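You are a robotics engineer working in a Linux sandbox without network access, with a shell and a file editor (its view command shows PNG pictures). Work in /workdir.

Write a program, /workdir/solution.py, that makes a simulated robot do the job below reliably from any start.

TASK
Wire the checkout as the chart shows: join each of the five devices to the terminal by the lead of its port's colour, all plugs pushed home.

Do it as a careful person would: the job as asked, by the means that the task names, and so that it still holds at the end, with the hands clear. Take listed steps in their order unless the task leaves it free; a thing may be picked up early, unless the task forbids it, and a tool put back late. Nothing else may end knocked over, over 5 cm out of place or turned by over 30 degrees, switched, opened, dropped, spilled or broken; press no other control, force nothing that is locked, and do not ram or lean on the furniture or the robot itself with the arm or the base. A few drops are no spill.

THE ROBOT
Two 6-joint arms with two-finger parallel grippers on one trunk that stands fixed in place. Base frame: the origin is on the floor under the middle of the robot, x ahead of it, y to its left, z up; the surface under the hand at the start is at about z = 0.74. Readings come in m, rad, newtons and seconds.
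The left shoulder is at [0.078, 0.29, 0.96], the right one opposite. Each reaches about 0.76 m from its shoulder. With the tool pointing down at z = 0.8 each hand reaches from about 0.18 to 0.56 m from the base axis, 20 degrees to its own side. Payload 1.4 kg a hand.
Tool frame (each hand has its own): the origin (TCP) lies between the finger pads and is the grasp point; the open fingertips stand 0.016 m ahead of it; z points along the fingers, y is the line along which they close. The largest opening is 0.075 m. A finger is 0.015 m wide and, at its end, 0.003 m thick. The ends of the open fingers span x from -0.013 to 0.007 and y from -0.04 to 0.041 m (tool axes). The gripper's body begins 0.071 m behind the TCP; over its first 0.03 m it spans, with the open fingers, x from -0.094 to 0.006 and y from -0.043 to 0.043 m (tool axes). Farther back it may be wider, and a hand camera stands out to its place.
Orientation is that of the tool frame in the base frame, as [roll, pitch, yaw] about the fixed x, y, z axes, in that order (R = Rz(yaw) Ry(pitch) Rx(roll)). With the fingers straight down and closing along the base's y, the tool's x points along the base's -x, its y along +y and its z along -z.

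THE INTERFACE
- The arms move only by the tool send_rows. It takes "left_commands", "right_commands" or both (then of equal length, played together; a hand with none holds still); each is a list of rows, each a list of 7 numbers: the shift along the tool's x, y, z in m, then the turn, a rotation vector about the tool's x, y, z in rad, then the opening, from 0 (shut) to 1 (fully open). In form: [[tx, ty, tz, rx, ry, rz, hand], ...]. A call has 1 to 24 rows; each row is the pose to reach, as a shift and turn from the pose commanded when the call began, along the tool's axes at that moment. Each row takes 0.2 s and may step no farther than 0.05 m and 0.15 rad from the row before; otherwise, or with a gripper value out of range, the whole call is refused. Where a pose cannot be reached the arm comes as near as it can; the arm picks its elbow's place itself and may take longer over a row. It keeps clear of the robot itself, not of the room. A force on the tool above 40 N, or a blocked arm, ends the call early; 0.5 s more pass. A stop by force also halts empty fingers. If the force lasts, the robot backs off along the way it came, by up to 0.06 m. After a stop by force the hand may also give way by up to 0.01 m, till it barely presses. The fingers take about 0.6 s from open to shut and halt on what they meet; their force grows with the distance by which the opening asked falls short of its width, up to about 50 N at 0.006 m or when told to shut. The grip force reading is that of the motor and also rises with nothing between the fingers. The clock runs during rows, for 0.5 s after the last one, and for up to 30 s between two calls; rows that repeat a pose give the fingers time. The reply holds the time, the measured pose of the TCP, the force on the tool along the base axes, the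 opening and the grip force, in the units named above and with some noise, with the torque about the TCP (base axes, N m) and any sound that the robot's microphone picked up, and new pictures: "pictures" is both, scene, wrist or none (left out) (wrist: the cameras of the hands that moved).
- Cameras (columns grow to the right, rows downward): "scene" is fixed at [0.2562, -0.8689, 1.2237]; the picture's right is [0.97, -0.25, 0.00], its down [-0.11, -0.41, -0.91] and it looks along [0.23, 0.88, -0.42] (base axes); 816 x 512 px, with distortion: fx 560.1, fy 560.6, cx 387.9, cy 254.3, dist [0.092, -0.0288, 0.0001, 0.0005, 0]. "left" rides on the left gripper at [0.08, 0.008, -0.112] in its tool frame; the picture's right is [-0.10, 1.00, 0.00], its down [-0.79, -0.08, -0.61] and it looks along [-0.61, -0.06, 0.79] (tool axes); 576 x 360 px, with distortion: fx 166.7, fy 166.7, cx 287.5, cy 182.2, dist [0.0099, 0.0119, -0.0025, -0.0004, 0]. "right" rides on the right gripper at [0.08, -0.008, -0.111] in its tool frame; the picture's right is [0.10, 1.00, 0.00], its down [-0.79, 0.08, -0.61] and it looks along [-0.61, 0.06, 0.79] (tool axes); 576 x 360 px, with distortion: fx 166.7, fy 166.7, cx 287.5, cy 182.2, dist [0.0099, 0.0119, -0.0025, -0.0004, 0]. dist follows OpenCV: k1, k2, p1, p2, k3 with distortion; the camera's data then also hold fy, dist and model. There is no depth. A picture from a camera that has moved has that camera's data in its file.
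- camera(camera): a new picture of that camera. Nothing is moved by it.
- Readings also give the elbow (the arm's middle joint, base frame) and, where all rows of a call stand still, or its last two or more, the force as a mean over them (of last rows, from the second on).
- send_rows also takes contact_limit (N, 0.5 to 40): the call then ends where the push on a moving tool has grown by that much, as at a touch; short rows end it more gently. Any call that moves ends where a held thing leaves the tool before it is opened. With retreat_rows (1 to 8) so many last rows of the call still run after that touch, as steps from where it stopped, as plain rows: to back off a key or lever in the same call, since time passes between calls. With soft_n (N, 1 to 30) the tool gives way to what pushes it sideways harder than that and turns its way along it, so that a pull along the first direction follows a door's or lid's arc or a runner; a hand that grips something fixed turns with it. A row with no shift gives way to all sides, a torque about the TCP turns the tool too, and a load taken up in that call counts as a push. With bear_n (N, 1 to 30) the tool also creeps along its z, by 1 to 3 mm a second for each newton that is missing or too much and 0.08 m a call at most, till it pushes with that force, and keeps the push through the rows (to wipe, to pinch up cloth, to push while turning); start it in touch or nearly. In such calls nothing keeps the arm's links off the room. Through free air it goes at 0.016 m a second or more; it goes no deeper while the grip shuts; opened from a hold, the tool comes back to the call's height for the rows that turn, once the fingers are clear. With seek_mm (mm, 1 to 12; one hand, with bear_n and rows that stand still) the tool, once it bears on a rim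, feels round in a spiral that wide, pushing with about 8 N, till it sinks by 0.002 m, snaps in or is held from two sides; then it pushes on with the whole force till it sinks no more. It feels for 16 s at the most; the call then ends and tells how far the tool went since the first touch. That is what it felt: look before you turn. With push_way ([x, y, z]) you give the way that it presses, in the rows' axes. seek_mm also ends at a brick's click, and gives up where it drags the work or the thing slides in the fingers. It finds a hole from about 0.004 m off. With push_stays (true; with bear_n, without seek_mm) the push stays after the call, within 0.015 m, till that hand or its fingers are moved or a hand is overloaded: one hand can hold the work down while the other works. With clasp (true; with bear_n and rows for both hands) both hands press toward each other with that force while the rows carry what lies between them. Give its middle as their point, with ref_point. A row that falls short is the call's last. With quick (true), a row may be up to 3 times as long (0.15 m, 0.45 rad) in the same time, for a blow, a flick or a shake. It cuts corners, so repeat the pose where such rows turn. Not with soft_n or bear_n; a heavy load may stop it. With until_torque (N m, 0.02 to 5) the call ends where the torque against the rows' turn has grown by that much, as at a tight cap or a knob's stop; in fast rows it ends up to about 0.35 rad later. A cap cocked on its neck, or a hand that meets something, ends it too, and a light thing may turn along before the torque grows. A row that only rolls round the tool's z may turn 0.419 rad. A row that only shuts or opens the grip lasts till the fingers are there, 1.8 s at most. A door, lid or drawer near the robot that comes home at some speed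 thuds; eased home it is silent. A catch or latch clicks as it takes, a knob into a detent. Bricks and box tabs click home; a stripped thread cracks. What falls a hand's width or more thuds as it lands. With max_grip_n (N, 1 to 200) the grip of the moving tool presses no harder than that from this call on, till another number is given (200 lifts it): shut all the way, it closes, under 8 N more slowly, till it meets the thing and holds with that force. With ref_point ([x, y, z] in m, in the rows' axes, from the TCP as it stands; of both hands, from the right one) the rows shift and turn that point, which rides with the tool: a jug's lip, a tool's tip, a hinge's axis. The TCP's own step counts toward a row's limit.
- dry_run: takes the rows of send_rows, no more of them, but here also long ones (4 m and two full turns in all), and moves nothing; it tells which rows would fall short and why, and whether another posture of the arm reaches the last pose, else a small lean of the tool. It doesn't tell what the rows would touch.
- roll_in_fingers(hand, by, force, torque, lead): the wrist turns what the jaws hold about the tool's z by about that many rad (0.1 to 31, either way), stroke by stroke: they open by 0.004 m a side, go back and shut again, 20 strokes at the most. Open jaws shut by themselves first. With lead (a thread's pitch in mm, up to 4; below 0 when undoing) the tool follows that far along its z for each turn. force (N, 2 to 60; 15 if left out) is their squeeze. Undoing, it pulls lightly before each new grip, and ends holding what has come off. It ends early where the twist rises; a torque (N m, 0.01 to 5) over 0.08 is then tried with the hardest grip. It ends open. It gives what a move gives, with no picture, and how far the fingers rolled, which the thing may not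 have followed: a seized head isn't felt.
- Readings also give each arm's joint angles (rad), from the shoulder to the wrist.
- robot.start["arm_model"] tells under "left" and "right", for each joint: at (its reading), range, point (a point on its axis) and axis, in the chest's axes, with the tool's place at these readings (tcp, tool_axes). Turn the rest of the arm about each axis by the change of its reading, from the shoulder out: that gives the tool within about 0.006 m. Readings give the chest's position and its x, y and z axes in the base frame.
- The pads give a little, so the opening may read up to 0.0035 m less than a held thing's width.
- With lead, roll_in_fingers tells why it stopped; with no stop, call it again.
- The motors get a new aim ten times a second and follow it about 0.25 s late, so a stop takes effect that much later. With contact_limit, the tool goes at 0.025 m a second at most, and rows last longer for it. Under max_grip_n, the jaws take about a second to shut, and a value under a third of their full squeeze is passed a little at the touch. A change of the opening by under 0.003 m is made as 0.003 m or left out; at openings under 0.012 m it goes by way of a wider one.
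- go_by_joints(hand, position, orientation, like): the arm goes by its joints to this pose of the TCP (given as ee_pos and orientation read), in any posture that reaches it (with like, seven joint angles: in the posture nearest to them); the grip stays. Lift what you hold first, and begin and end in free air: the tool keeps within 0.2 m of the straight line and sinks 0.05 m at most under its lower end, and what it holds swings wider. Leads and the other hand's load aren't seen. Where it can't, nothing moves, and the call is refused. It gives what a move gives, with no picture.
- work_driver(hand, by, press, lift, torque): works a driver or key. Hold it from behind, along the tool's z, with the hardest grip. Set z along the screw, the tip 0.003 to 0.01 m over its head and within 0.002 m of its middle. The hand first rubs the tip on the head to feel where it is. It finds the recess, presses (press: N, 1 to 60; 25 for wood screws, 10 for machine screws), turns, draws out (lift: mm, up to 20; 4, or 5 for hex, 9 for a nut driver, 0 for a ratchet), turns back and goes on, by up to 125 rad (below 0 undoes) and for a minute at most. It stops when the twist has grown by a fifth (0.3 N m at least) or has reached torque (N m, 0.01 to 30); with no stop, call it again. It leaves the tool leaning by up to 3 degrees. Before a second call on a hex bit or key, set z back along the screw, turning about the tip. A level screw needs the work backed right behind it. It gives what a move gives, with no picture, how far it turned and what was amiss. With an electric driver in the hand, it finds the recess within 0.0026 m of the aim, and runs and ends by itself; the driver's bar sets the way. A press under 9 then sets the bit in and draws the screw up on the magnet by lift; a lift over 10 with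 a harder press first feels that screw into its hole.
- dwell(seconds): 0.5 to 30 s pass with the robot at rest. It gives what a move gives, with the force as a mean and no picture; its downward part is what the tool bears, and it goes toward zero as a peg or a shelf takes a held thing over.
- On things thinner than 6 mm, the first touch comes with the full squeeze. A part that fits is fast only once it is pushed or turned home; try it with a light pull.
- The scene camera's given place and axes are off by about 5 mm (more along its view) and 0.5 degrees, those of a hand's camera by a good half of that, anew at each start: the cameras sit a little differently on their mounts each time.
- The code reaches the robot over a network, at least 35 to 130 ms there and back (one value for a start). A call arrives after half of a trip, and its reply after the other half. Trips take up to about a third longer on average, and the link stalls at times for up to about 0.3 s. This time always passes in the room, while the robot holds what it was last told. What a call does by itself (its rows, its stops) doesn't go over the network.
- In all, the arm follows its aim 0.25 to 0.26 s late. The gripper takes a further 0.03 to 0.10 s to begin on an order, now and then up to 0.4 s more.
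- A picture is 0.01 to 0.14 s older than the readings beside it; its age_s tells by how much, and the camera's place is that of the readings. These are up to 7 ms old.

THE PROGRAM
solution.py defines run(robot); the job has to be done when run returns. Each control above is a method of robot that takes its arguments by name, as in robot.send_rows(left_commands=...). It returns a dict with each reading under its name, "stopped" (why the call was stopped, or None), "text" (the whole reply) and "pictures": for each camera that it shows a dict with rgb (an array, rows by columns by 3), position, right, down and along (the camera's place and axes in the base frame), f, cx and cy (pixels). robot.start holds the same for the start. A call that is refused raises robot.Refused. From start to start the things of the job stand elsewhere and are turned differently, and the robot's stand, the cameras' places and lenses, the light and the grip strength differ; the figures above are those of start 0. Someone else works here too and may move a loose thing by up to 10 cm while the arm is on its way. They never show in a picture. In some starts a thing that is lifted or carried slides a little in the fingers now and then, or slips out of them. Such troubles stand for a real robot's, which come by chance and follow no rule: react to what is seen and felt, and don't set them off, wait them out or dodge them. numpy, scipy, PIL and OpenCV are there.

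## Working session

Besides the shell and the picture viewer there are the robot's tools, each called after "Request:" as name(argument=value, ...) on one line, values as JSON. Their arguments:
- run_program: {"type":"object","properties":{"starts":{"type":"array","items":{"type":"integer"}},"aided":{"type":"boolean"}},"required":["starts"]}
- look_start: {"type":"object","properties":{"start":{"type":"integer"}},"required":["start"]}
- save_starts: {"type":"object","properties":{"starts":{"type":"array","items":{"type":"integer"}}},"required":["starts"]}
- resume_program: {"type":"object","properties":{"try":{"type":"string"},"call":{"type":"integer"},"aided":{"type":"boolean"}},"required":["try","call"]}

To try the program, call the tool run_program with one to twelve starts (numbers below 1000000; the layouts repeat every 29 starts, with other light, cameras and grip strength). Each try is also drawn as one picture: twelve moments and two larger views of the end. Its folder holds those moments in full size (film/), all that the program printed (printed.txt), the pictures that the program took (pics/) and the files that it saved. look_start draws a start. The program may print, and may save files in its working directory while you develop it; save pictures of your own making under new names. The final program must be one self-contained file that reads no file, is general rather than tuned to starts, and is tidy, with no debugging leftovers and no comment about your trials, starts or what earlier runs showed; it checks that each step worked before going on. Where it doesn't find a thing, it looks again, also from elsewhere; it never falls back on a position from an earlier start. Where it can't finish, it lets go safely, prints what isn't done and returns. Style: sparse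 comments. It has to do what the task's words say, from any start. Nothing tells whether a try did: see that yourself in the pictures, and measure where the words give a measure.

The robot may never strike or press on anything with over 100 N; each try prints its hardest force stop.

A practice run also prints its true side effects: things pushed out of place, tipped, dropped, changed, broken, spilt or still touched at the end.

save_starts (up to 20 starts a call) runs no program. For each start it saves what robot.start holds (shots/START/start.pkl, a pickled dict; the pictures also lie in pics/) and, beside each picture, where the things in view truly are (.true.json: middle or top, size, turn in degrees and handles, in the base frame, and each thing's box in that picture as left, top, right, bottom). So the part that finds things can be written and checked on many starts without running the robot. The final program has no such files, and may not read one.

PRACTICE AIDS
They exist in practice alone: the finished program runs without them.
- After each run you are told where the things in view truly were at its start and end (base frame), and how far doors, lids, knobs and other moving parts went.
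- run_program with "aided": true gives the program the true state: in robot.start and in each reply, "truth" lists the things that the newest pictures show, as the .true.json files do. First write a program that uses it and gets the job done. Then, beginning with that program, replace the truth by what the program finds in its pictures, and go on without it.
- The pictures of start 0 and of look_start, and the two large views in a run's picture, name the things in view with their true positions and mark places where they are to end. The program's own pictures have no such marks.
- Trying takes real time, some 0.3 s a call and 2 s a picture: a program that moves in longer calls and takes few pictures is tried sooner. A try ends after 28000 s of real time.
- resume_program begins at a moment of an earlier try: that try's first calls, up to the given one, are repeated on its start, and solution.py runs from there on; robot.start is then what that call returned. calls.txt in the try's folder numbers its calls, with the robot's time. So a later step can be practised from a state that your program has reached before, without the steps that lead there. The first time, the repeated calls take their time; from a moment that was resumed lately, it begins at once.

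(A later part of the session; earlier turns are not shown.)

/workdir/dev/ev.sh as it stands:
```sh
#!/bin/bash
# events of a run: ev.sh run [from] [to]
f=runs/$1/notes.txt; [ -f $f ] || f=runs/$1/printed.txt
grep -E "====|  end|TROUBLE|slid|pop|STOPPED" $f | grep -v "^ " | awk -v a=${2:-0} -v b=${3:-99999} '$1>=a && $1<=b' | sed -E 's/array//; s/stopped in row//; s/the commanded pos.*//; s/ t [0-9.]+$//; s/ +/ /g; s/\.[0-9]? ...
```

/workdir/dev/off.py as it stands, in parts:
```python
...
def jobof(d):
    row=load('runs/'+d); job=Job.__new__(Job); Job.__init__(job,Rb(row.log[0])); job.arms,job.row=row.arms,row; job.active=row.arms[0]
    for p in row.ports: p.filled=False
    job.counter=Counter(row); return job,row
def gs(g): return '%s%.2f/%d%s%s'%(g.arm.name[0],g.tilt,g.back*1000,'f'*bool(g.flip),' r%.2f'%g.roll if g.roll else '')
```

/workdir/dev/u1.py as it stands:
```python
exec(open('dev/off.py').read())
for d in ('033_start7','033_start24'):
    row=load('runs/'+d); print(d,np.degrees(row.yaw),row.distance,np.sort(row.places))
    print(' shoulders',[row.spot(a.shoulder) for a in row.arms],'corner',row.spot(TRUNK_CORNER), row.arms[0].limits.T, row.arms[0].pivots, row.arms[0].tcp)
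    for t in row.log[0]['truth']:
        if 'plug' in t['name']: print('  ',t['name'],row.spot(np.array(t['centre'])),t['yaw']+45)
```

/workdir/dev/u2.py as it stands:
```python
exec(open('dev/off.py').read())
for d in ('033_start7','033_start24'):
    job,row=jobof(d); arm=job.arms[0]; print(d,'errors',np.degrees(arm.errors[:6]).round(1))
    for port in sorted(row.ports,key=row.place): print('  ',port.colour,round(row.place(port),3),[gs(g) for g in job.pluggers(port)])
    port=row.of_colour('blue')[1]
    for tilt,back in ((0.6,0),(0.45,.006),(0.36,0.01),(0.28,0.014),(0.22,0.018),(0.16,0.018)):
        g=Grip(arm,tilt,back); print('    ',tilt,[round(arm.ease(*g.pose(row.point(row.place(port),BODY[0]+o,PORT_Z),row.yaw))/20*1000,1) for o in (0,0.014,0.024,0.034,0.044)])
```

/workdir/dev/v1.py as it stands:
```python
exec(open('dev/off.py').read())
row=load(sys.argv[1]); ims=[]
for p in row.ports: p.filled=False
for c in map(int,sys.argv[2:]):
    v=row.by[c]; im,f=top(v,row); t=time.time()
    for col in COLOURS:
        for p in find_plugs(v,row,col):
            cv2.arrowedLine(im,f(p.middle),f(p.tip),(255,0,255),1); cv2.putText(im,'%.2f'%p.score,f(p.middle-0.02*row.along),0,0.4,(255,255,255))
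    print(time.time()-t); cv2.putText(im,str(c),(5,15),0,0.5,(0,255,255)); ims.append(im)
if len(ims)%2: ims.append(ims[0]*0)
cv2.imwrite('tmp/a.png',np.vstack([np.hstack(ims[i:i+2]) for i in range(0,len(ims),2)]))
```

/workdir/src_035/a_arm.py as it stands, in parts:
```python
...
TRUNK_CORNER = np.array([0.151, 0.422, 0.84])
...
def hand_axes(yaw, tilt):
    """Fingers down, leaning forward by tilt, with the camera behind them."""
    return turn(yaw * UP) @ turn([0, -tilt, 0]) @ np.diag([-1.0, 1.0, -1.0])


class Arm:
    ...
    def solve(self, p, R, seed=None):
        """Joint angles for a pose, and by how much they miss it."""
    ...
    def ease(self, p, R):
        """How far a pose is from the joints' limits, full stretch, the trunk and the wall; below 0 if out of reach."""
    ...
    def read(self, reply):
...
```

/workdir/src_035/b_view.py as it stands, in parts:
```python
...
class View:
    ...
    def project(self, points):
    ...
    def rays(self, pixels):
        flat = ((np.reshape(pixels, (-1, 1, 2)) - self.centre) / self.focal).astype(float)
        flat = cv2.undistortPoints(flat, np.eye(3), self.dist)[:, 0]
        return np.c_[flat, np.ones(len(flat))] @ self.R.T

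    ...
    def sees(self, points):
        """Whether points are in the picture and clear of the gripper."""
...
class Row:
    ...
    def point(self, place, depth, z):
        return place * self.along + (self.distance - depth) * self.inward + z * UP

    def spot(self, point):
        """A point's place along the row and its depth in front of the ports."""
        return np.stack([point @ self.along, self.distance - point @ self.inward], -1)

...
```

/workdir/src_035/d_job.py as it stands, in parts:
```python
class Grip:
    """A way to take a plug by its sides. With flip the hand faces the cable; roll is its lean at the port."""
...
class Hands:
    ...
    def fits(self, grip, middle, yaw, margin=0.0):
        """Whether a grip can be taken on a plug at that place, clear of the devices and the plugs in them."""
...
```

View /workdir/runs/036_start24/pics/000_scene.png

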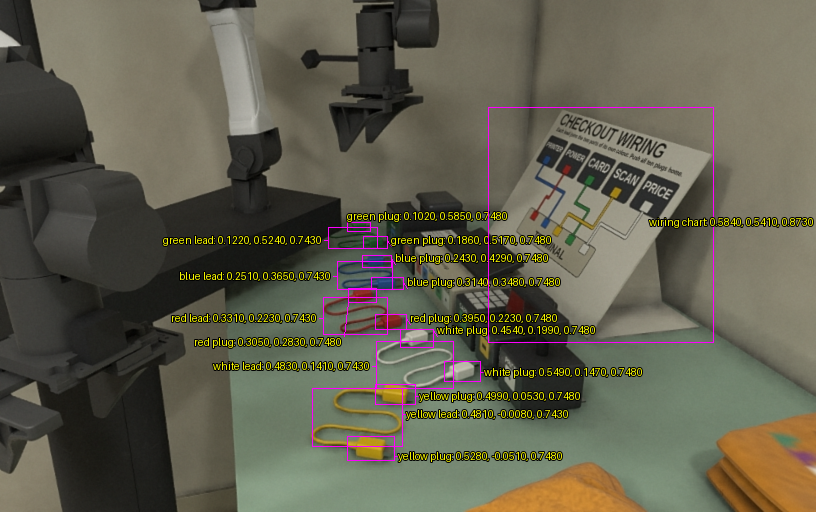

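View /workdir/runs/036_start24/pics/000_left.png

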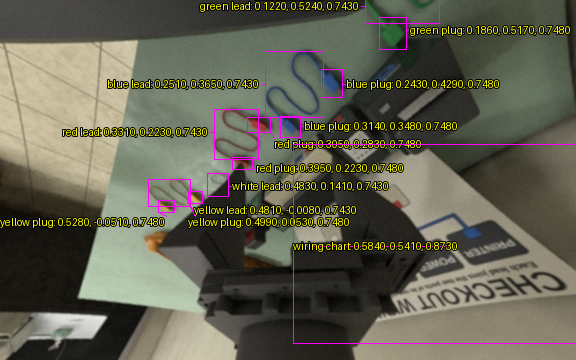

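```bash
cd /workdir; python3 dev/u1.py; python3 dev/u2.py; dev/ev.sh 033_start24 | head -70; dev/ev.sh 033_start7 | head -70
```

```text
033_start7 44.39016096336994 0.5734944584714606 [-0.351  -0.2711 -0.1911 -0.1181 -0.0821 -0.0461 -0.0102  0.0261  0.0972  0.1999]
 shoulders [array([0.1725, 0.3207]), array([-0.2563,  0.7404])] corner [0.1959 0.1704] [[-2.5831 -1.5359  0.0349 -1.5359  0.0349 -2.0595]
 [ 3.0194  2.0595  3.0543  1.5359  3.1067  2.0595]] [[ 0.06    0.3    -0.0409]
 [ 0.0778  0.3092  0.    ]
 [ 0.1136  0.3278  0.2609]
 [ 0.3371  0.4438  0.2765]
 [ 0.3722  0.462   0.2025]
 [ 0.3371  0.4439  0.1672]] [0.2932 0.444  0.0361]
   blue plug [0.1414 0.0432] -7.0
   blue plug [0.0338 0.0562] -7.0
   red plug [-0.0178  0.0507] 1.0
   red plug [-0.1252  0.0468] 2.0
   green plug [0.2997 0.0506] -27.0
   green plug [0.2031 0.099 ] -27.0
   yellow plug [-0.3564  0.0379] 32.0
   yellow plug [-0.4448 -0.0238] 36.0
   white plug [-0.186   0.0433] 8.0
   white plug [-0.2933  0.0266] 8.0
033_start24 46.48294905208781 0.5314401788426298 [-0.3663 -0.2859 -0.2057 -0.1325 -0.0966 -0.0604 -0.0246  0.0113  0.0827  0.1846]
 shoulders [array([0.163 , 0.2724]), array([-0.2502,  0.7075])] corner [0.1811 0.1214] [[-2.5831 -1.5359  0.0349 -1.5359  0.0349 -2.0595]
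 [ 3.0194  2.0595  3.0543  1.5359  3.1067  2.0595]] [[ 0.06    0.3    -0.0409]
 [ 0.0797  0.3035  0.    ]
 [ 0.0546  0.299   0.2628]
 [ 0.3025  0.3435  0.2754]
 [ 0.3414  0.3505  0.2014]
 [ 0.3025  0.3438  0.1661]] [0.2583 0.3451 0.0351]
   blue plug [0.1192 0.053 ] -4.0
   blue plug [0.0119 0.0629] -4.0
   red plug [-0.0263  0.1162] 11.0
   red plug [-0.1329  0.0977] 11.0
   green plug [0.3288 0.037 ] 6.0
   green plug [0.2211 0.0285] 6.0
   yellow plug [-0.3254  0.1494] -29.0
   yellow plug [-0.418   0.2049] -29.0
   white plug [-0.1922  0.0745] 16.0
   white plug [-0.2969  0.0468] 16.0
033_start7 errors [ 0.2 -0.6  0.3 -0.1 -0.7 -1.6]
   white -0.351 ['l0.60/0 r-0.25', 'l0.72/0 r-0.25']
   yellow -0.271 ['l0.60/0', 'l0.72/0']
   green -0.191 ['l0.60/0', 'l0.72/0']
   white -0.118 ['l0.60/0', 'l0.72/0']
   green -0.082 ['l0.60/0', 'l0.72/0']
   yellow -0.046 ['l0.60/0', 'l0.72/0']
   blue -0.01 ['l0.60/0', 'l0.72/0']
   red 0.026 ['l0.60/0', 'l0.72/0']
   red 0.097 ['l0.60/0', 'l0.72/0']
   blue 0.2 []
     0.6 [np.float64(-23.5), np.float64(-33.3), np.float64(-35.0), np.float64(-35.0), np.float64(-35.0)]
     0.45 [np.float64(-14.8), np.float64(-20.5), np.float64(-21.4), np.float64(-21.3), np.float64(-21.2)]
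     0.36 [np.float64(-3.5), np.float64(-8.2), np.float64(-9.3), np.float64(-9.2), np.float64(-9.1)]
     0.28 [np.float64(6.8), np.float64(2.3), np.float64(0.9), np.float64(0.8), np.float64(0.9)]
     0.22 [np.float64(14.1), np.float64(9.6), np.float64(8.2), np.float64(7.9), np.float64(8.0)]
     0.16 [np.float64(23.2), np.float64(17.6), np.float64(15.6), np.float64(14.7), np.float64(14.6)]
033_start24 errors [-1.6 -0.9  0.5 -1.5 -0.3  1. ]
   white -0.366 ['l0.60/0 r-0.25', 'l0.72/0 r-0.25']
   yellow -0.286 ['l0.60/0', 'l0.72/0']
   green -0.206 ['l0.60/0', 'l0.72/0']
   white -0.133 ['l0.60/0', 'l0.72/0']
   green -0.097 ['l0.60/0', 'l0.72/0']
   yellow -0.06 ['l0.60/0', 'l0.72/0']
   blue -0.025 ['l0.60/0', 'l0.72/0']
   red 0.011 ['l0.60/0', 'l0.72/0']
   red 0.083 ['l0.28/14']
   blue 0.185 []
     0.6 [np.float64(-35.0), np.float64(-35.0), np.float64(-35.0), np.float64(-35.0), np.float64(-35.0)]
     0.45 [np.float64(-19.7), np.float64(-19.5), np.float64(-19.3), np.float64(-19.1), np.float64(-18.9)]
     0.36 [np.float64(-7.4), np.float64(-7.1), np.float64(-7.0), np.float64(-6.8), np.float64(-6.7)]
     0.28 [np.float64(2.9), np.float64(3.1), np.float64(3.3), np.float64(3.4), np.float64(-0.6)]
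     0.22 [np.float64(10.2), np.float64(10.4), np.float64(10.5), np.float64(7.1), np.float64(-1.7)]
     0.16 [np.float64(16.9), np.float64(17.1), np.float64(17.3), np.float64(9.6), np.float64(0.6)]
39 shift red [-131 89] 14 left 0 -> (([-181, 160 ]), 0)
67 wire white [-293 35] 16 left 0 r -> -365.9
111 end [14 1 0] [-10 -10 0] [613 111 774] -45 90
116 wire white [-220 62] 31 left 0 -> -132.1
150 end [15 0 0] [-0 -0 0] [448 275 774] -45 90
153 TROUBLE the green plug cannot be moved
153 TROUBLE the green lead is out of reach
153 TROUBLE the green plug cannot be moved
153 TROUBLE the green lead is out of reach
153 TROUBLE the green plug cannot be moved
153 TROUBLE the green lead is out of reach
153 TROUBLE the green plug cannot be moved
153 TROUBLE the green lead is out of reach
153 TROUBLE the green plug cannot be moved
153 TROUBLE the green lead is out of reach
153 TROUBLE the green plug cannot be moved
153 TROUBLE the green lead is out of reach
153 wire yellow [-326 134] -30 left 0 -> -60.0
170 slid true 0 moved [-4 0 3] [-0 -0 0] tip [-4 0 3] score 0.84 from tcp [4 0 -9] pitch -0.2
170 slid true 0 moved [1 -0 0] [-0 -5 0] tip [1 0 2] score 0.90 from tcp [9 0 -13 ] pitch 4.9
191 end [11 -0 -0] [-0 0 -0 ] [395 325 774] -45 90
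196 wire yellow [-195 87 ] -44 left 0 -> -285.7
231 end [9 0 0] [-0 0 0] [554 165 774] -45 90
234 shift blue [13 58] -4 left 0 -> (([-69, 112 ]), 0)
258 shift red [-77 162] -16 right 0 -> (([-37, 144 ]), 29)
264 STOPPED short row 2 (row 2: the arm would meet the robot's body; short by 0.01 m and 0 rad)
267 TROUBLE the right arm was stopped: a pose was out of reach
278 shift blue [25 124] 0 left 0 -> (([-133, 112 ]), 0)
312 shift red [-70 168 ] -17 left 0 -> (([-117, 112 ]), 0)
348 wire red [-110 119] -11 left 0.28 -> 82.7
389 end [4 0 -1] [-0 0 0] [287 420 776] -45 91
406 end [10 -0 -0] [-0 -0 0] [294 426 773] -45 92
411 shift red [-23 116 ] -70 left 0 -> (([-37, 80 ]), 0)
450 wire red [-36 75] -37 left 0 -> 11.4
483 end [8 0 1] [-0 -0 0] [345 376 774] -45 90
492 wire blue [-170 84] 0 left 0 -> -24.5
515 TROUBLE the left arm fell short
527 shift blue [-142 120] -169 left 0 -> (([-117, 144 ]), -57)
544 TROUBLE the blue plug was not gripped squarely
38 shift red [-124 49] 4 left 0 -> (([-68, 112]), 0)
65 TROUBLE the yellow plug cannot be moved
67 drag yellow left 0.72 [-0.3885 0.089 ] -1.01 [0.0617 0.051 ]
86 shift yellow [-281 84] 32 left 0 -> (([-276, 160]), 0)
113 wire white [-264 41] 8 left 0 r -> -349.6
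154 end [15 0 0] [-10 -10 0] [648 146 774] -45 90
159 wire white [-193 47] 19 left 0 -> -117.5
174 slid true 2 moved [-2 0 -0] [0 -0 -0] tip [-2 0 -0] score 0.86 from tcp [8 0 -10] pitch 1.0
174 slid true 2 moved [0 0 -1] [1 -3 -1] tip [0 -0 0] score 0.84 from tcp [10 0 -12] pitch 4.2
193 end [15 -0 0] [-0 -0 0] [483 311 774] -44 91
196 shift red [-17 60] -36 left 0 -> (([-116, 80]), 0)
227 TROUBLE the green plug cannot be moved
229 drag green left 0 [0.2529 0.1111] 3.37 [-0.08 0.0021]
246 TROUBLE the green plug cannot be moved
248 drag green left 0 [0.1775 0.1109] 3.05 [-0.0704 0.038 ]
266 shift green [75 132] -22 left 0 -> (([-36, 144]), 0)
292 shift green [87 137] 5 left 0 -> (([-100, 160]), 0)
333 TROUBLE a blue port is out of reach
333 shift red [-180 82] 56 left 0 f -> (([-244, 112]), 0)
372 shift red [-138 65] -4 left 0 -> (([-52, 160]), 0)
408 shift red [-189 147] 7 left 0 -> (([-228, 160]), 0)
435 TROUBLE a blue port is out of reach
435 wire green [-157 163] 20 left 0 -> -189.8
461 slid true 0 moved [-4 0 2] [0 0 -0] tip [-4 0 2] score 0.41 from tcp [6 0 -11 ] pitch -0.5
461 slid true 0 moved [-5 0 2] [-0 2 -0] tip [-5 0 1] score 0.50 from tcp [6 0 -10] pitch -3.0
481 end [10 0 -0] [-0 0 0] [533 257 774] -45 90
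486 wire green [-77 91] 18 left 0 -> -81.5
501 slid true 1 moved [2 -0 -1] [0 0 -0] tip [2 -0 -1] score 0.80 from tcp [13 -0 -15] pitch 0.5
501 slid true 1 moved [3 -0 -1] [0 1 -0] tip [3 -0 -1] score 0.82 from tcp [14 -0 -15] pitch -0.5
521 end [8 0 0] [-0 -0 0] [456 335 774] -45 90
524 TROUBLE a blue port is out of reach
524 TROUBLE a blue port is out of reach
524 TROUBLE a blue port is out of reach
524 TROUBLE a blue port is out of reach
524 shift red [-229 86 ] -71 left 0 -> (([-196, 160]), 0)
567 wire yellow [-278 164] 6 left 0 -> -45.3
607 end [11 0 -0] [-0 -0 0] [430 360 774] -45 90
612 wire yellow [-137 176] -100 left 0 -> -270.4
649 end [12 0 -0] [-0 0 0] [590 201 774] -45 90
652 shift blue [74 85] 21 left 0 -> (([156, 80]), 57)
675 shift red [-217 148] -67 left 0 -> (([-212, 192]), 0)
701 shift red [-213 172] -84 left 0 -> (([-244, 192]), 0)
729 shift red [-234 171] -72 left 0 -> (([-276, 176]), 0)
755 shift red [-257 156] -58 left 0 -> (([-308, 176]), 0)
797 shift blue [19 30] 4 left 0 -> (([-36, 112]), 0)
821 wire red [-180 55] -27 left 0 -> 97.4
837 ['heard: pop, pop']
838 slid true 0 moved [6 1 -2 ] [-0 -0 -0] tip [6 1 -2 ] score 0.65 from tcp [13 -0 -17] pitch 0.4
838 slid true 0 moved [5 1 -2] [-0 -3 -0] tip [5 1 -0] score 0.65 from tcp [10 -0 -18] pitch 4.1
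864 TROUBLE the left arm fell short
867 shift blue [84 112 ] 2 left 0 -> (([-116, 160]), 0)
905 wire red [37 127] 23 left 0 -> 97.7
907 TROUBLE the red plug is not where it was seen
914 shift red [-50 178] 66 left 0 f -> (([124, 96]), 57)
918 TROUBLE the red plug is not where it was seen
928 drag red left 0 [-0.146 0.1487] -0.27 [0.0676 0.0427]
946 wire red [19 151] 32 left 0 -> 97.5
962 slid true -2 moved [4 -0 -0] [0 0 0] tip [4 -0 -0] score 0.64 from tcp [10 -0 -13] pitch -0.4
962 slid true -2 moved [4 -0 -2] [1 -14 -0] tip [3 -0 3] score 0.68 from tcp [5 -0 -17] pitch 14.1
962 taken slid
979 end [-5 0 -3 ] [-1 0 0] [318 449 772] -44 87
998 end [0 -1 -3] [-1 0 0] [319 449 773] -45 88
1018 end [0 -0 -3] [-1 0 0] [318 450 773] -44 87
1038 STOPPED 10 (left hand): the arm was blocked; 
1039 end [1 -2 -2] [-1 -0 0] [321 448 774] -44 87
1057 TROUBLE the red plug did not go in
1066 wire red [-112 153] -4 left 0 -> 97.4
1091 STOPPED short row 14 (row 14: the arm would meet the robot's body; short by 0.017 m and 0 rad)
1091 ['heard: pop']
1100 TROUBLE the left arm was stopped: a pose was out of reach
```

```bash
cd /workdir; cat > dev/u3.py <<'E'
exec(open('dev/off.py').read())
for d in ('033_start7','033_start24'):
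    job,row=jobof(d); arm=job.arms[0]; print(d)
    t=time.time(); [arm.ease(row.point(0,0.1,0.8),hand_axes(row.yaw,0.3)) for _ in range(50)]; print('ease ms',(time.time()-t)*20)
    for t in row.log[0]['truth']:
        if 'plug' in t['name']:
            c=np.array(t['centre']); yaw=np.radians(t['yaw']+90)
            G=[Grip(a,tilt,back,flip) for a in job.arms for flip in (0,np.pi) for back in (0,0.008,0.014) for tilt in (0.6,0.45,0.3,0.22,0.1,0.0)]
            print('  ',t['name'],row.spot(c),' '.join(gs(g) for g in G if job.fits(g,c,yaw))[:150])
    L=row.log
    for r in L[1:]:
        if 'out of reach' in r.get('text',''): print(r['call'],len(list(r['args'].values())[0]),r['text'][:700]); break
E
python3 dev/u3.py; grep -n "plugs" runs/033_start24/notes.txt | head -9 | cut -c1-200;  python3 dev/v1.py runs/033_start24 $(grep "plugs" runs/033_start24/notes.txt | head -6 | cut -d' ' -f1)
```

```text
033_start7
ease ms 0.9453344345092773
   blue plug [0.1414 0.0432] l0.22/0 l0.10/8 l0.10/14
   blue plug [0.0338 0.0562] l0.60/0 l0.45/0 l0.30/0 l0.22/0 l0.10/0 l0.60/8 l0.45/8 l0.30/8 l0.22/8 l0.10/8 l0.60/14 l0.45/14 l0.30/14 l0.22/14 l0.10/14
   red plug [-0.0178  0.0507] l0.60/0 l0.45/0 l0.30/0 l0.22/0 l0.10/0 l0.60/8 l0.45/8 l0.30/8 l0.22/8 l0.10/8 l0.60/14 l0.45/14 l0.30/14 l0.22/14 l0.10/14
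   red plug [-0.1252  0.0468] l0.60/0 l0.45/0 l0.30/0 l0.22/0 l0.10/0 l0.60/8 l0.45/8 l0.30/8 l0.22/8 l0.10/8 l0.60/14 l0.45/14 l0.30/14 l0.22/14 l0.10/14
   green plug [0.2997 0.0506] l0.45/0 l0.30/0 l0.22/0 l0.10/0 l0.45/8 l0.30/8 l0.22/8 l0.10/8 l0.30/14 l0.22/14 l0.10/14
   green plug [0.2031 0.099 ] l0.10/0 l0.10/8 l0.00/8 l0.10/14 l0.00/14
   yellow plug [-0.3564  0.0379] 
   yellow plug [-0.4448 -0.0238] 
   white plug [-0.186   0.0433] l0.60/0 l0.45/0 l0.30/0 l0.22/0 l0.60/8 l0.45/8 l0.30/8 l0.22/8 l0.10/8 l0.60/14 l0.45/14 l0.30/14 l0.22/14 l0.10/14 l0.00/0f l0.10/8f l0.00/8f l0.10/
   white plug [-0.2933  0.0266] l0.60/0 l0.60/8 l0.60/14
1091 14 t: 1287.1
left_ee_pos: [0.2909, 0.4324, 0.8144]
left_orientation: [-3.14, 0.619, -2.358]
left_force: [3.4, -0.6, -0.8]
left_wrist_torque: [-0.07, -0.14, -0.03]
left_opening: 0.017
left_gripper_force: 53.9
left_joint angles: [-0.445, -0.089, 0.0, 2.731, -0.094, 1.765, 0.279]
left_elbow: [0.057, 0.2982, 1.2228]
left hand out of reach, approached as far as the arm can: row 14 (row 14: the arm would meet the robot's body; short by 0.017 m and 0.0 rad)
right_ee_pos: [0.3245, -0.3346, 0.9702]
right_orientation: [3.11, 0.344, 3.108]
right_force: [-0.3, 0.1, -0.2]
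right_wrist_torque: [-0.01, -0.02, 0.0]
right_opening: 0.0
right_gripper_force: 42.0
right_joint angles: [-0.155, -0.168, 0.0, 2.012, 0.9
033_start24
ease ms 1.0723495483398438
   blue plug [0.1192 0.053 ] 
   blue plug [0.0119 0.0629] l0.60/0 l0.45/0 l0.30/0 l0.22/0 l0.10/0 l0.45/8 l0.30/8 l0.22/8 l0.10/8 l0.45/14 l0.30/14 l0.22/14 l0.10/14
   red plug [-0.0263  0.1162] l0.60/0 l0.45/0 l0.30/0 l0.22/0 l0.10/0 l0.00/0 l0.60/8 l0.45/8 l0.30/8 l0.22/8 l0.10/8 l0.00/8 l0.60/14 l0.45/14 l0.30/14 l0.22/14 l0.10/14 l0.00/14 
   red plug [-0.1329  0.0977] l0.60/0 l0.45/0 l0.30/0 l0.22/0 l0.10/0 l0.60/8 l0.45/8 l0.30/8 l0.22/8 l0.10/8 l0.00/8 l0.60/14 l0.45/14 l0.30/14 l0.22/14 l0.10/14 l0.00/14 l0.22/0f
   green plug [0.3288 0.037 ] 
   green plug [0.2211 0.0285] 
   yellow plug [-0.3254  0.1494] l0.60/0 l0.45/0 l0.30/0 l0.22/0 l0.10/0 l0.60/8 l0.45/8 l0.30/8 l0.22/8 l0.10/8 l0.60/14 l0.45/14 l0.30/14 l0.22/14 l0.10/14 r0.60/0 r0.45/0 r0.60/8 r
   yellow plug [-0.418   0.2049] l0.60/8 l0.60/14 r0.60/0 r0.45/0 r0.30/0 r0.60/8 r0.45/8 r0.30/8 r0.22/8 r0.60/14 r0.45/14 r0.30/14 r0.22/14
   white plug [-0.1922  0.0745] l0.60/0 l0.45/0 l0.30/0 l0.22/0 l0.10/0 l0.60/8 l0.45/8 l0.30/8 l0.22/8 l0.10/8 l0.60/14 l0.45/14 l0.30/14 l0.22/14 l0.10/14 l0.22/0f l0.10/0f l0.00/0
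   white plug [-0.2969  0.0468] l0.60/0 l0.45/0 l0.30/0 l0.22/0 l0.60/8 l0.45/8 l0.30/8 l0.22/8 l0.10/8 l0.60/14 l0.45/14 l0.30/14 l0.22/14 l0.10/14 l0.22/0f l0.10/0f l0.00/0f l0.22/
264 2 t: 333.2
left_ee_pos: [0.325, 0.3349, 0.9748]
left_orientation: [3.122, 0.339, 3.101]
left_force: [-2.2, -1.6, -2.2]
left_wrist_torque: [0.02, -0.07, 0.07]
left_opening: 0.0269
left_gripper_force: 0.0
left_joint angles: [-0.127, -0.166, 0.0, 1.993, 0.976, 1.534, -0.159]
left_elbow: [0.037, 0.2969, 1.2197]
right_ee_pos: [0.3019, 0.1945, 0.811]
right_orientation: [-3.095, 0.552, -2.606]
right_force: [4.3, 6.8, 7.3]
right_wrist_torque: [-0.67, 1.18, 0.07]
right_opening: 0.032
right_gripper_force: 0.1
right_joint angles: [1.182, 0.983, 0.0, 1.084, 0.648, 1.932, 0.581]
right_elbow: [0.151, -0.0781, 1.1069]
right hand out of reach, approached as far as the arm can: row 2 (row 2: the arm would meet
11:30 plugs r:(-22 110 12) b:(18 59 -4),(125 51 177) g:(337 39 8) y: w:
13:32 plugs r:(-129 89 14),(-23 110 12) b:(124 52 -4),(17 60 -6) g:(227 28 7),(335 40 7) y: w:(-188 66 17)
15:34 plugs r:(-23 109 12),(-130 89 6) b:(16 59 -3),(124 51 -3) g:(227 28 7),(335 40 7) y:(-323 134 -30) w:(-292 36 16),(-188 66 16)
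17:36 plugs r:(-130 88 14),(-24 109 13) b:(15 59 -5),(122 50 -3) g:(226 27 7),(333 38 7) y:(-419 187 -29),(-325 134 -32) w:(-189 65 16),(-293 36 16)
19:39 plugs r:(-131 89 14),(-25 110 13) b:(13 60 -5),(121 51 -3) g:(224 27 7),(332 38 6) y:(-325 134 -27),(-420 187 -30) w:(-191 66 18),(-294 37 16)
29:67 plugs r:(-85 160 -8),(-181 159 1) b:(14 59 -2),(120 50 -3) g:(223 25 7),(330 37 6) y:(-325 134 -32),(-420 187 -30) w:(-294 36 16),(-192 66 18)
63:116 plugs r:(-182 159 3),(-85 160 -8) b:(14 59 -2),(120 50 -3) g:(223 26 7),(331 37 6) y:(-326 134 -30),(-420 187 -29) w:(-221 62 31)
137:196 plugs r:(-78 163 -16),(-139 160 25) b:(13 59 -4),(120 51 -4) g:(223 26 7),(331 37 6) y:(-196 87 -44) w:
181:270 plugs r:(-162 168 7) b:(25 124 1) g:(223 26 7),(330 37 6) y: w:
0.45609307289123535
0.532263994216919
0.48099279403686523
0.44021105766296387
0.34779953956604004
0.46243929862976074
```

View /workdir/tmp/a.png

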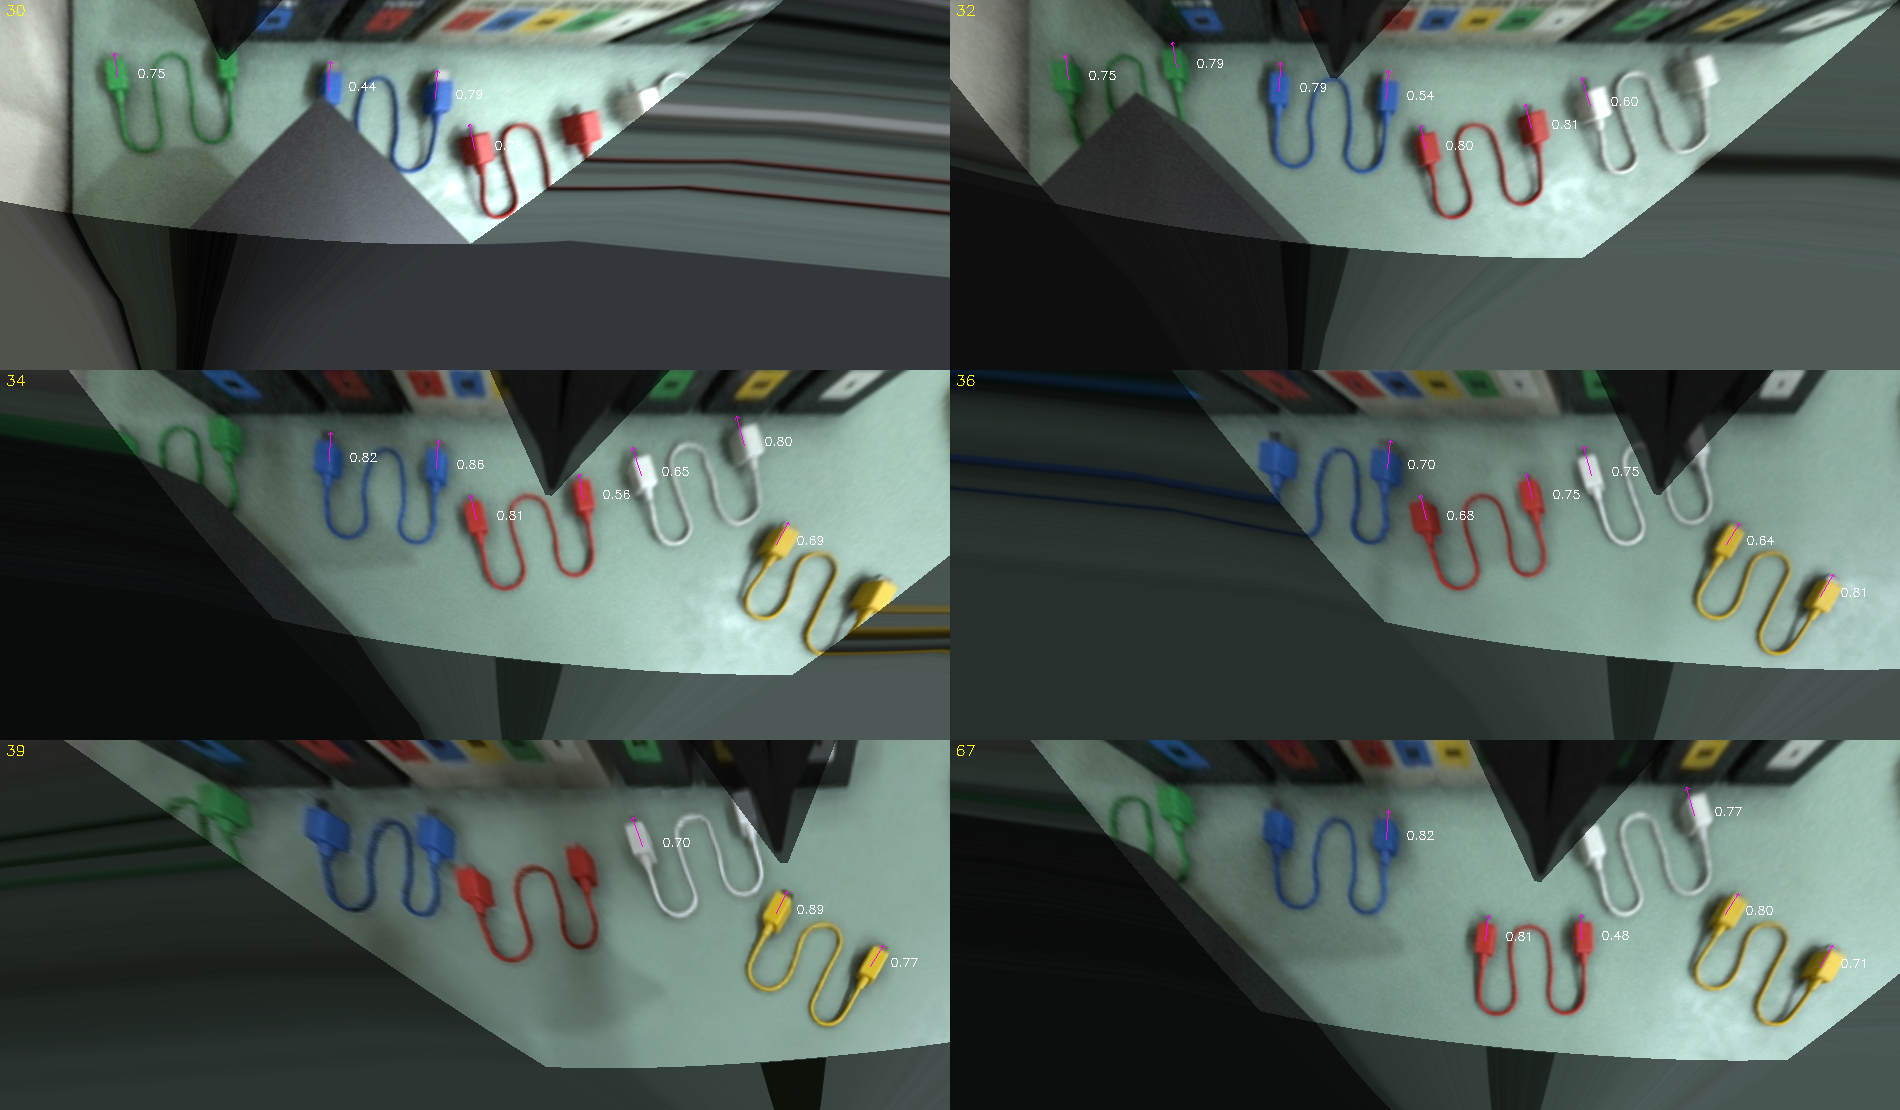

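```bash
cd /workdir; cat > dev/u4.py <<'E'
exec(open('dev/off.py').read())
job,row=jobof('033_start24')
print([a.axes[[0,5]] for a in job.arms],[a.limits.T for a in job.arms])
ims=[]
for c in (30,32):
    v=row.by[c]; im=np.clip(v.rgb[...,::-1]*1.3,0,255).astype(np.uint8).copy(); im=cv2.resize(im,None,fx=1.5,fy=1.5)
    for t in np.linspace(0,0.1,11):
        for d in ((-t,0,0),(0,-t,0),(0,0,-t)):
            cv2.circle(im,tuple(np.int32(v.project(TRUNK_CORNER+d)*1.5).tolist()),2,(0,0,255),-1)
    ims.append(im); print(row.spot(v.eye),v.eye[2])
cv2.imwrite('tmp/a.png',np.hstack(ims))
E
python3 dev/u4.py
```

```text
[array([[ 0.    ,  0.    , -1.    ],
       [ 0.0011, -0.0063,  1.    ]]), array([[ 0.    ,  0.    ,  1.    ],
       [-0.0167, -0.0018, -0.9999]])] [array([[-2.5831, -1.5359,  0.0349, -1.5359,  0.0349, -2.0595],
       [ 3.0194,  2.0595,  3.0543,  1.5359,  3.1067,  2.0595]]), array([[-2.5831, -1.5359,  0.0349, -1.5359,  0.0349, -2.0595],
       [ 3.0194,  2.0595,  3.0543,  1.5359,  3.1067,  2.0595]])]
[0.2411 0.1619] 0.9922538102746624
[0.0818 0.1657] 0.9898389522188383
```

View /workdir/tmp/a.png

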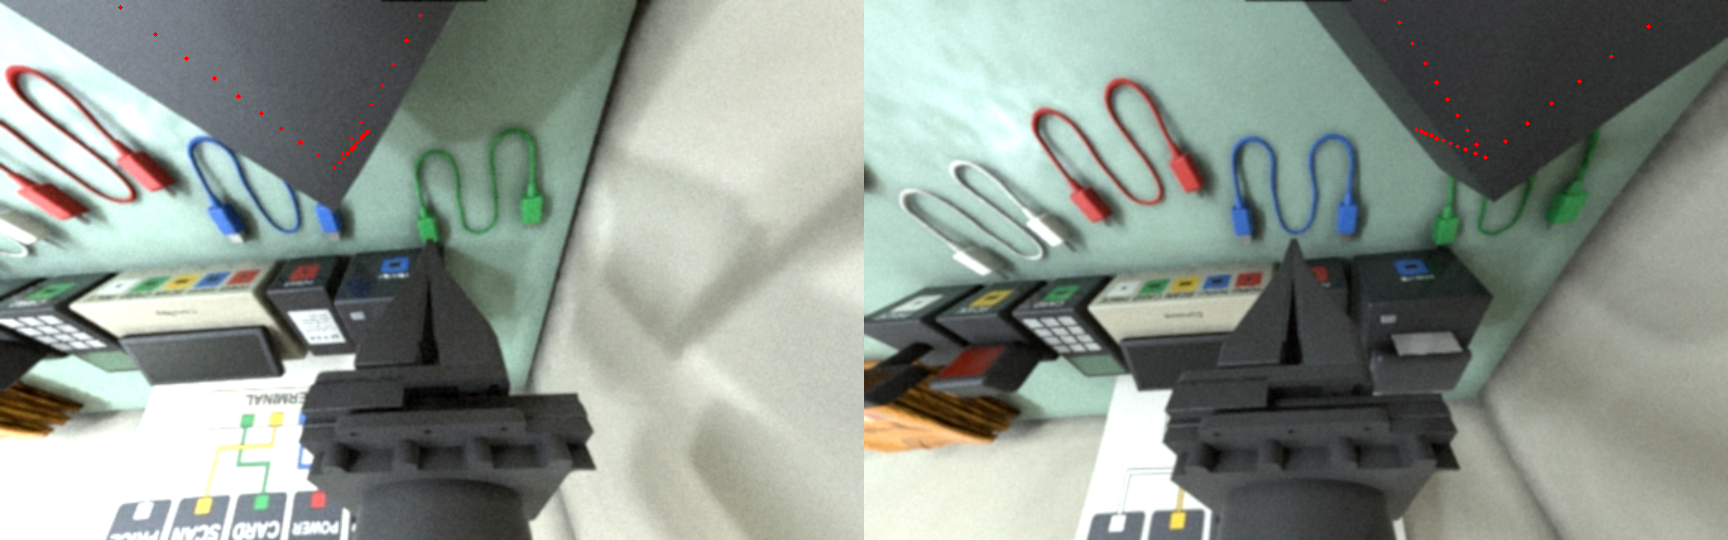

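```bash
cd /workdir; cat > dev/u5.py <<'E'
exec(open('dev/off.py').read())
job,row=jobof('033_start24')
def tri(obs):
    A=np.zeros((3,3)); b=np.zeros(3)
    for c,px in obs:
        v=row.by[c]; r=v.rays(np.array(px)/1.5)[0]; r/=np.linalg.norm(r); M=np.eye(3)-np.outer(r,r); A+=M; b+=M@v.eye
    return np.linalg.solve(A,b)
P=tri([(30,(337,207)),(32,(1495-864,202))]); print(P,row.spot(P))
v=row.by[32]; r=v.rays(np.array([1437-864,172])/1.5)[0]; t=np.linalg.lstsq(r[:2,None],(P-v.eye)[:2],rcond=None)[0]; print('bottom',v.eye+r*t)
E
python3 dev/u5.py; ls dev; cat dev/x7.py | head -50
```

```text
[0.1622 0.4348 0.8582] [0.1817 0.1045]
bottom [0.1656 0.4355 0.7944]
ba0.py
ba1.py
base.py
c1.py
c2.py
c3.py
c4.py
c5.py
e1.py
e2.py
ed.py
ev.sh
f1.py
f2.py
f3.py
fin.sh
g0.py
g1.py
g2.py
g3.py
g4.py
g5.py
g6.py
g7.py
g8.py
h1.py
h2.py
i1.py
i2.py
i3.py
i4.py
i5.py
i6.py
j1.py
k1.py
l1.py
l2.py
l3.py
lay.py
m.py
mk.sh
off.py
p1.py
plot.py
r1.py
reach.py
s1.py
s2.py
s3.py
sh.py
sheet.py
t1.py
t2.py
t3.py
t4.py
t5.py
t6.py
u1.py
u2.py
u3.py
u4.py
u5.py
v1.py
v2.py
vis0.py
w1.py
w2.py
w3.py
w4.py
x1.py
x2.py
x3.py
x4.py
x5.py
x6.py
x7.py
x8.py
x9.py
def main(job):
    arm=job.arms[0]; rb=REC.robot; out=[]
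    rng=np.random.default_rng(int(arm.q[0]*1e4)%1000)
    P,R0=arm.chain(arm.command)[:2]
    while len(out)<500:
        xy=np.array([0.16,0.44])+rng.uniform([-0.1,-0.15],[0.2,0.2]); yaw=rng.uniform(-0.5,2.4); tilt=rng.uniform(-0.4,0.72)
        if xy[0]<0.15 and xy[1]<0.43: continue
        R=hand_axes(yaw,tilt); p=np.r_[xy,0.745]
        sols=[arm.solve(np.r_[xy,z],R) for z in (0.745,0.93)]
        if any(m>1e-3 or q[2]>3.0 for q,m in sols): continue
        a=np.arctan2(*(p-arm.shoulder)[1::-1]); up=np.r_[(arm.shoulder+0.33*heading(a))[:2],0.95]
        rows=[[float(x) for x in (*R0.T@(to-P),*R0.T@turn_between(R0,A),0.25)] for to,A in ((up,hand_axes(a,0.3)),(np.r_[xy,0.93],R),(p,R))]
        try: t=rb.dry_run(left_commands=rows); t=t['text'] if isinstance(t,dict) else str(t)
        except rb.Refused as e: t='REF '+str(e)
        out.append((p,yaw,tilt,sols[0][0],t))
    pickle.dump(out,open('dry.pkl','wb'))
```

```bash
cd /workdir; cat > dev/u4.py <<'E'
exec(open('dev/off.py').read())
K=np.array([0.164,0.435,0.856]); ims=[]
for d in ('033_start24','033_start7'):
    job,row=jobof(d); seen=[]
    for c,v in row.by.items():
        px=v.project(K)
        if c and v.sees(K) and (K-v.eye)@v.R[:,2]>0.02 and len(v.marks)>4 and all(np.linalg.norm(v.eye-e)>0.04 for e in seen) and np.linalg.norm(K-v.eye)<0.22:
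            seen.append(v.eye); im=np.clip(v.rgb[...,::-1]*1.3,0,255).astype(np.uint8).copy(); im=cv2.resize(im,None,fx=3,fy=3)
            for t in np.linspace(0,0.06,7):
                for e in ((-t,0,0),(0,-t,0),(0,0,-t)):
                    cv2.circle(im,tuple(np.int32(v.project(K+e)*3).tolist()),2,(0,0,255),-1)
            im=cv2.getRectSubPix(im,(260,260),tuple((px*3).tolist())); cv2.putText(im,'%d %s'%(c,np.round((v.eye-K)*1000)),(3,15),0,0.45,(0,255,255)); ims.append(im)
ims=ims[:12]; ims+= [ims[0]*0]*(-len(ims)%6)
cv2.imwrite('tmp/a.png',np.vstack([np.hstack(ims[i:i+6]) for i in range(0,len(ims),6)]))
E
python3 dev/u4.py
```

```text
(no output)
```

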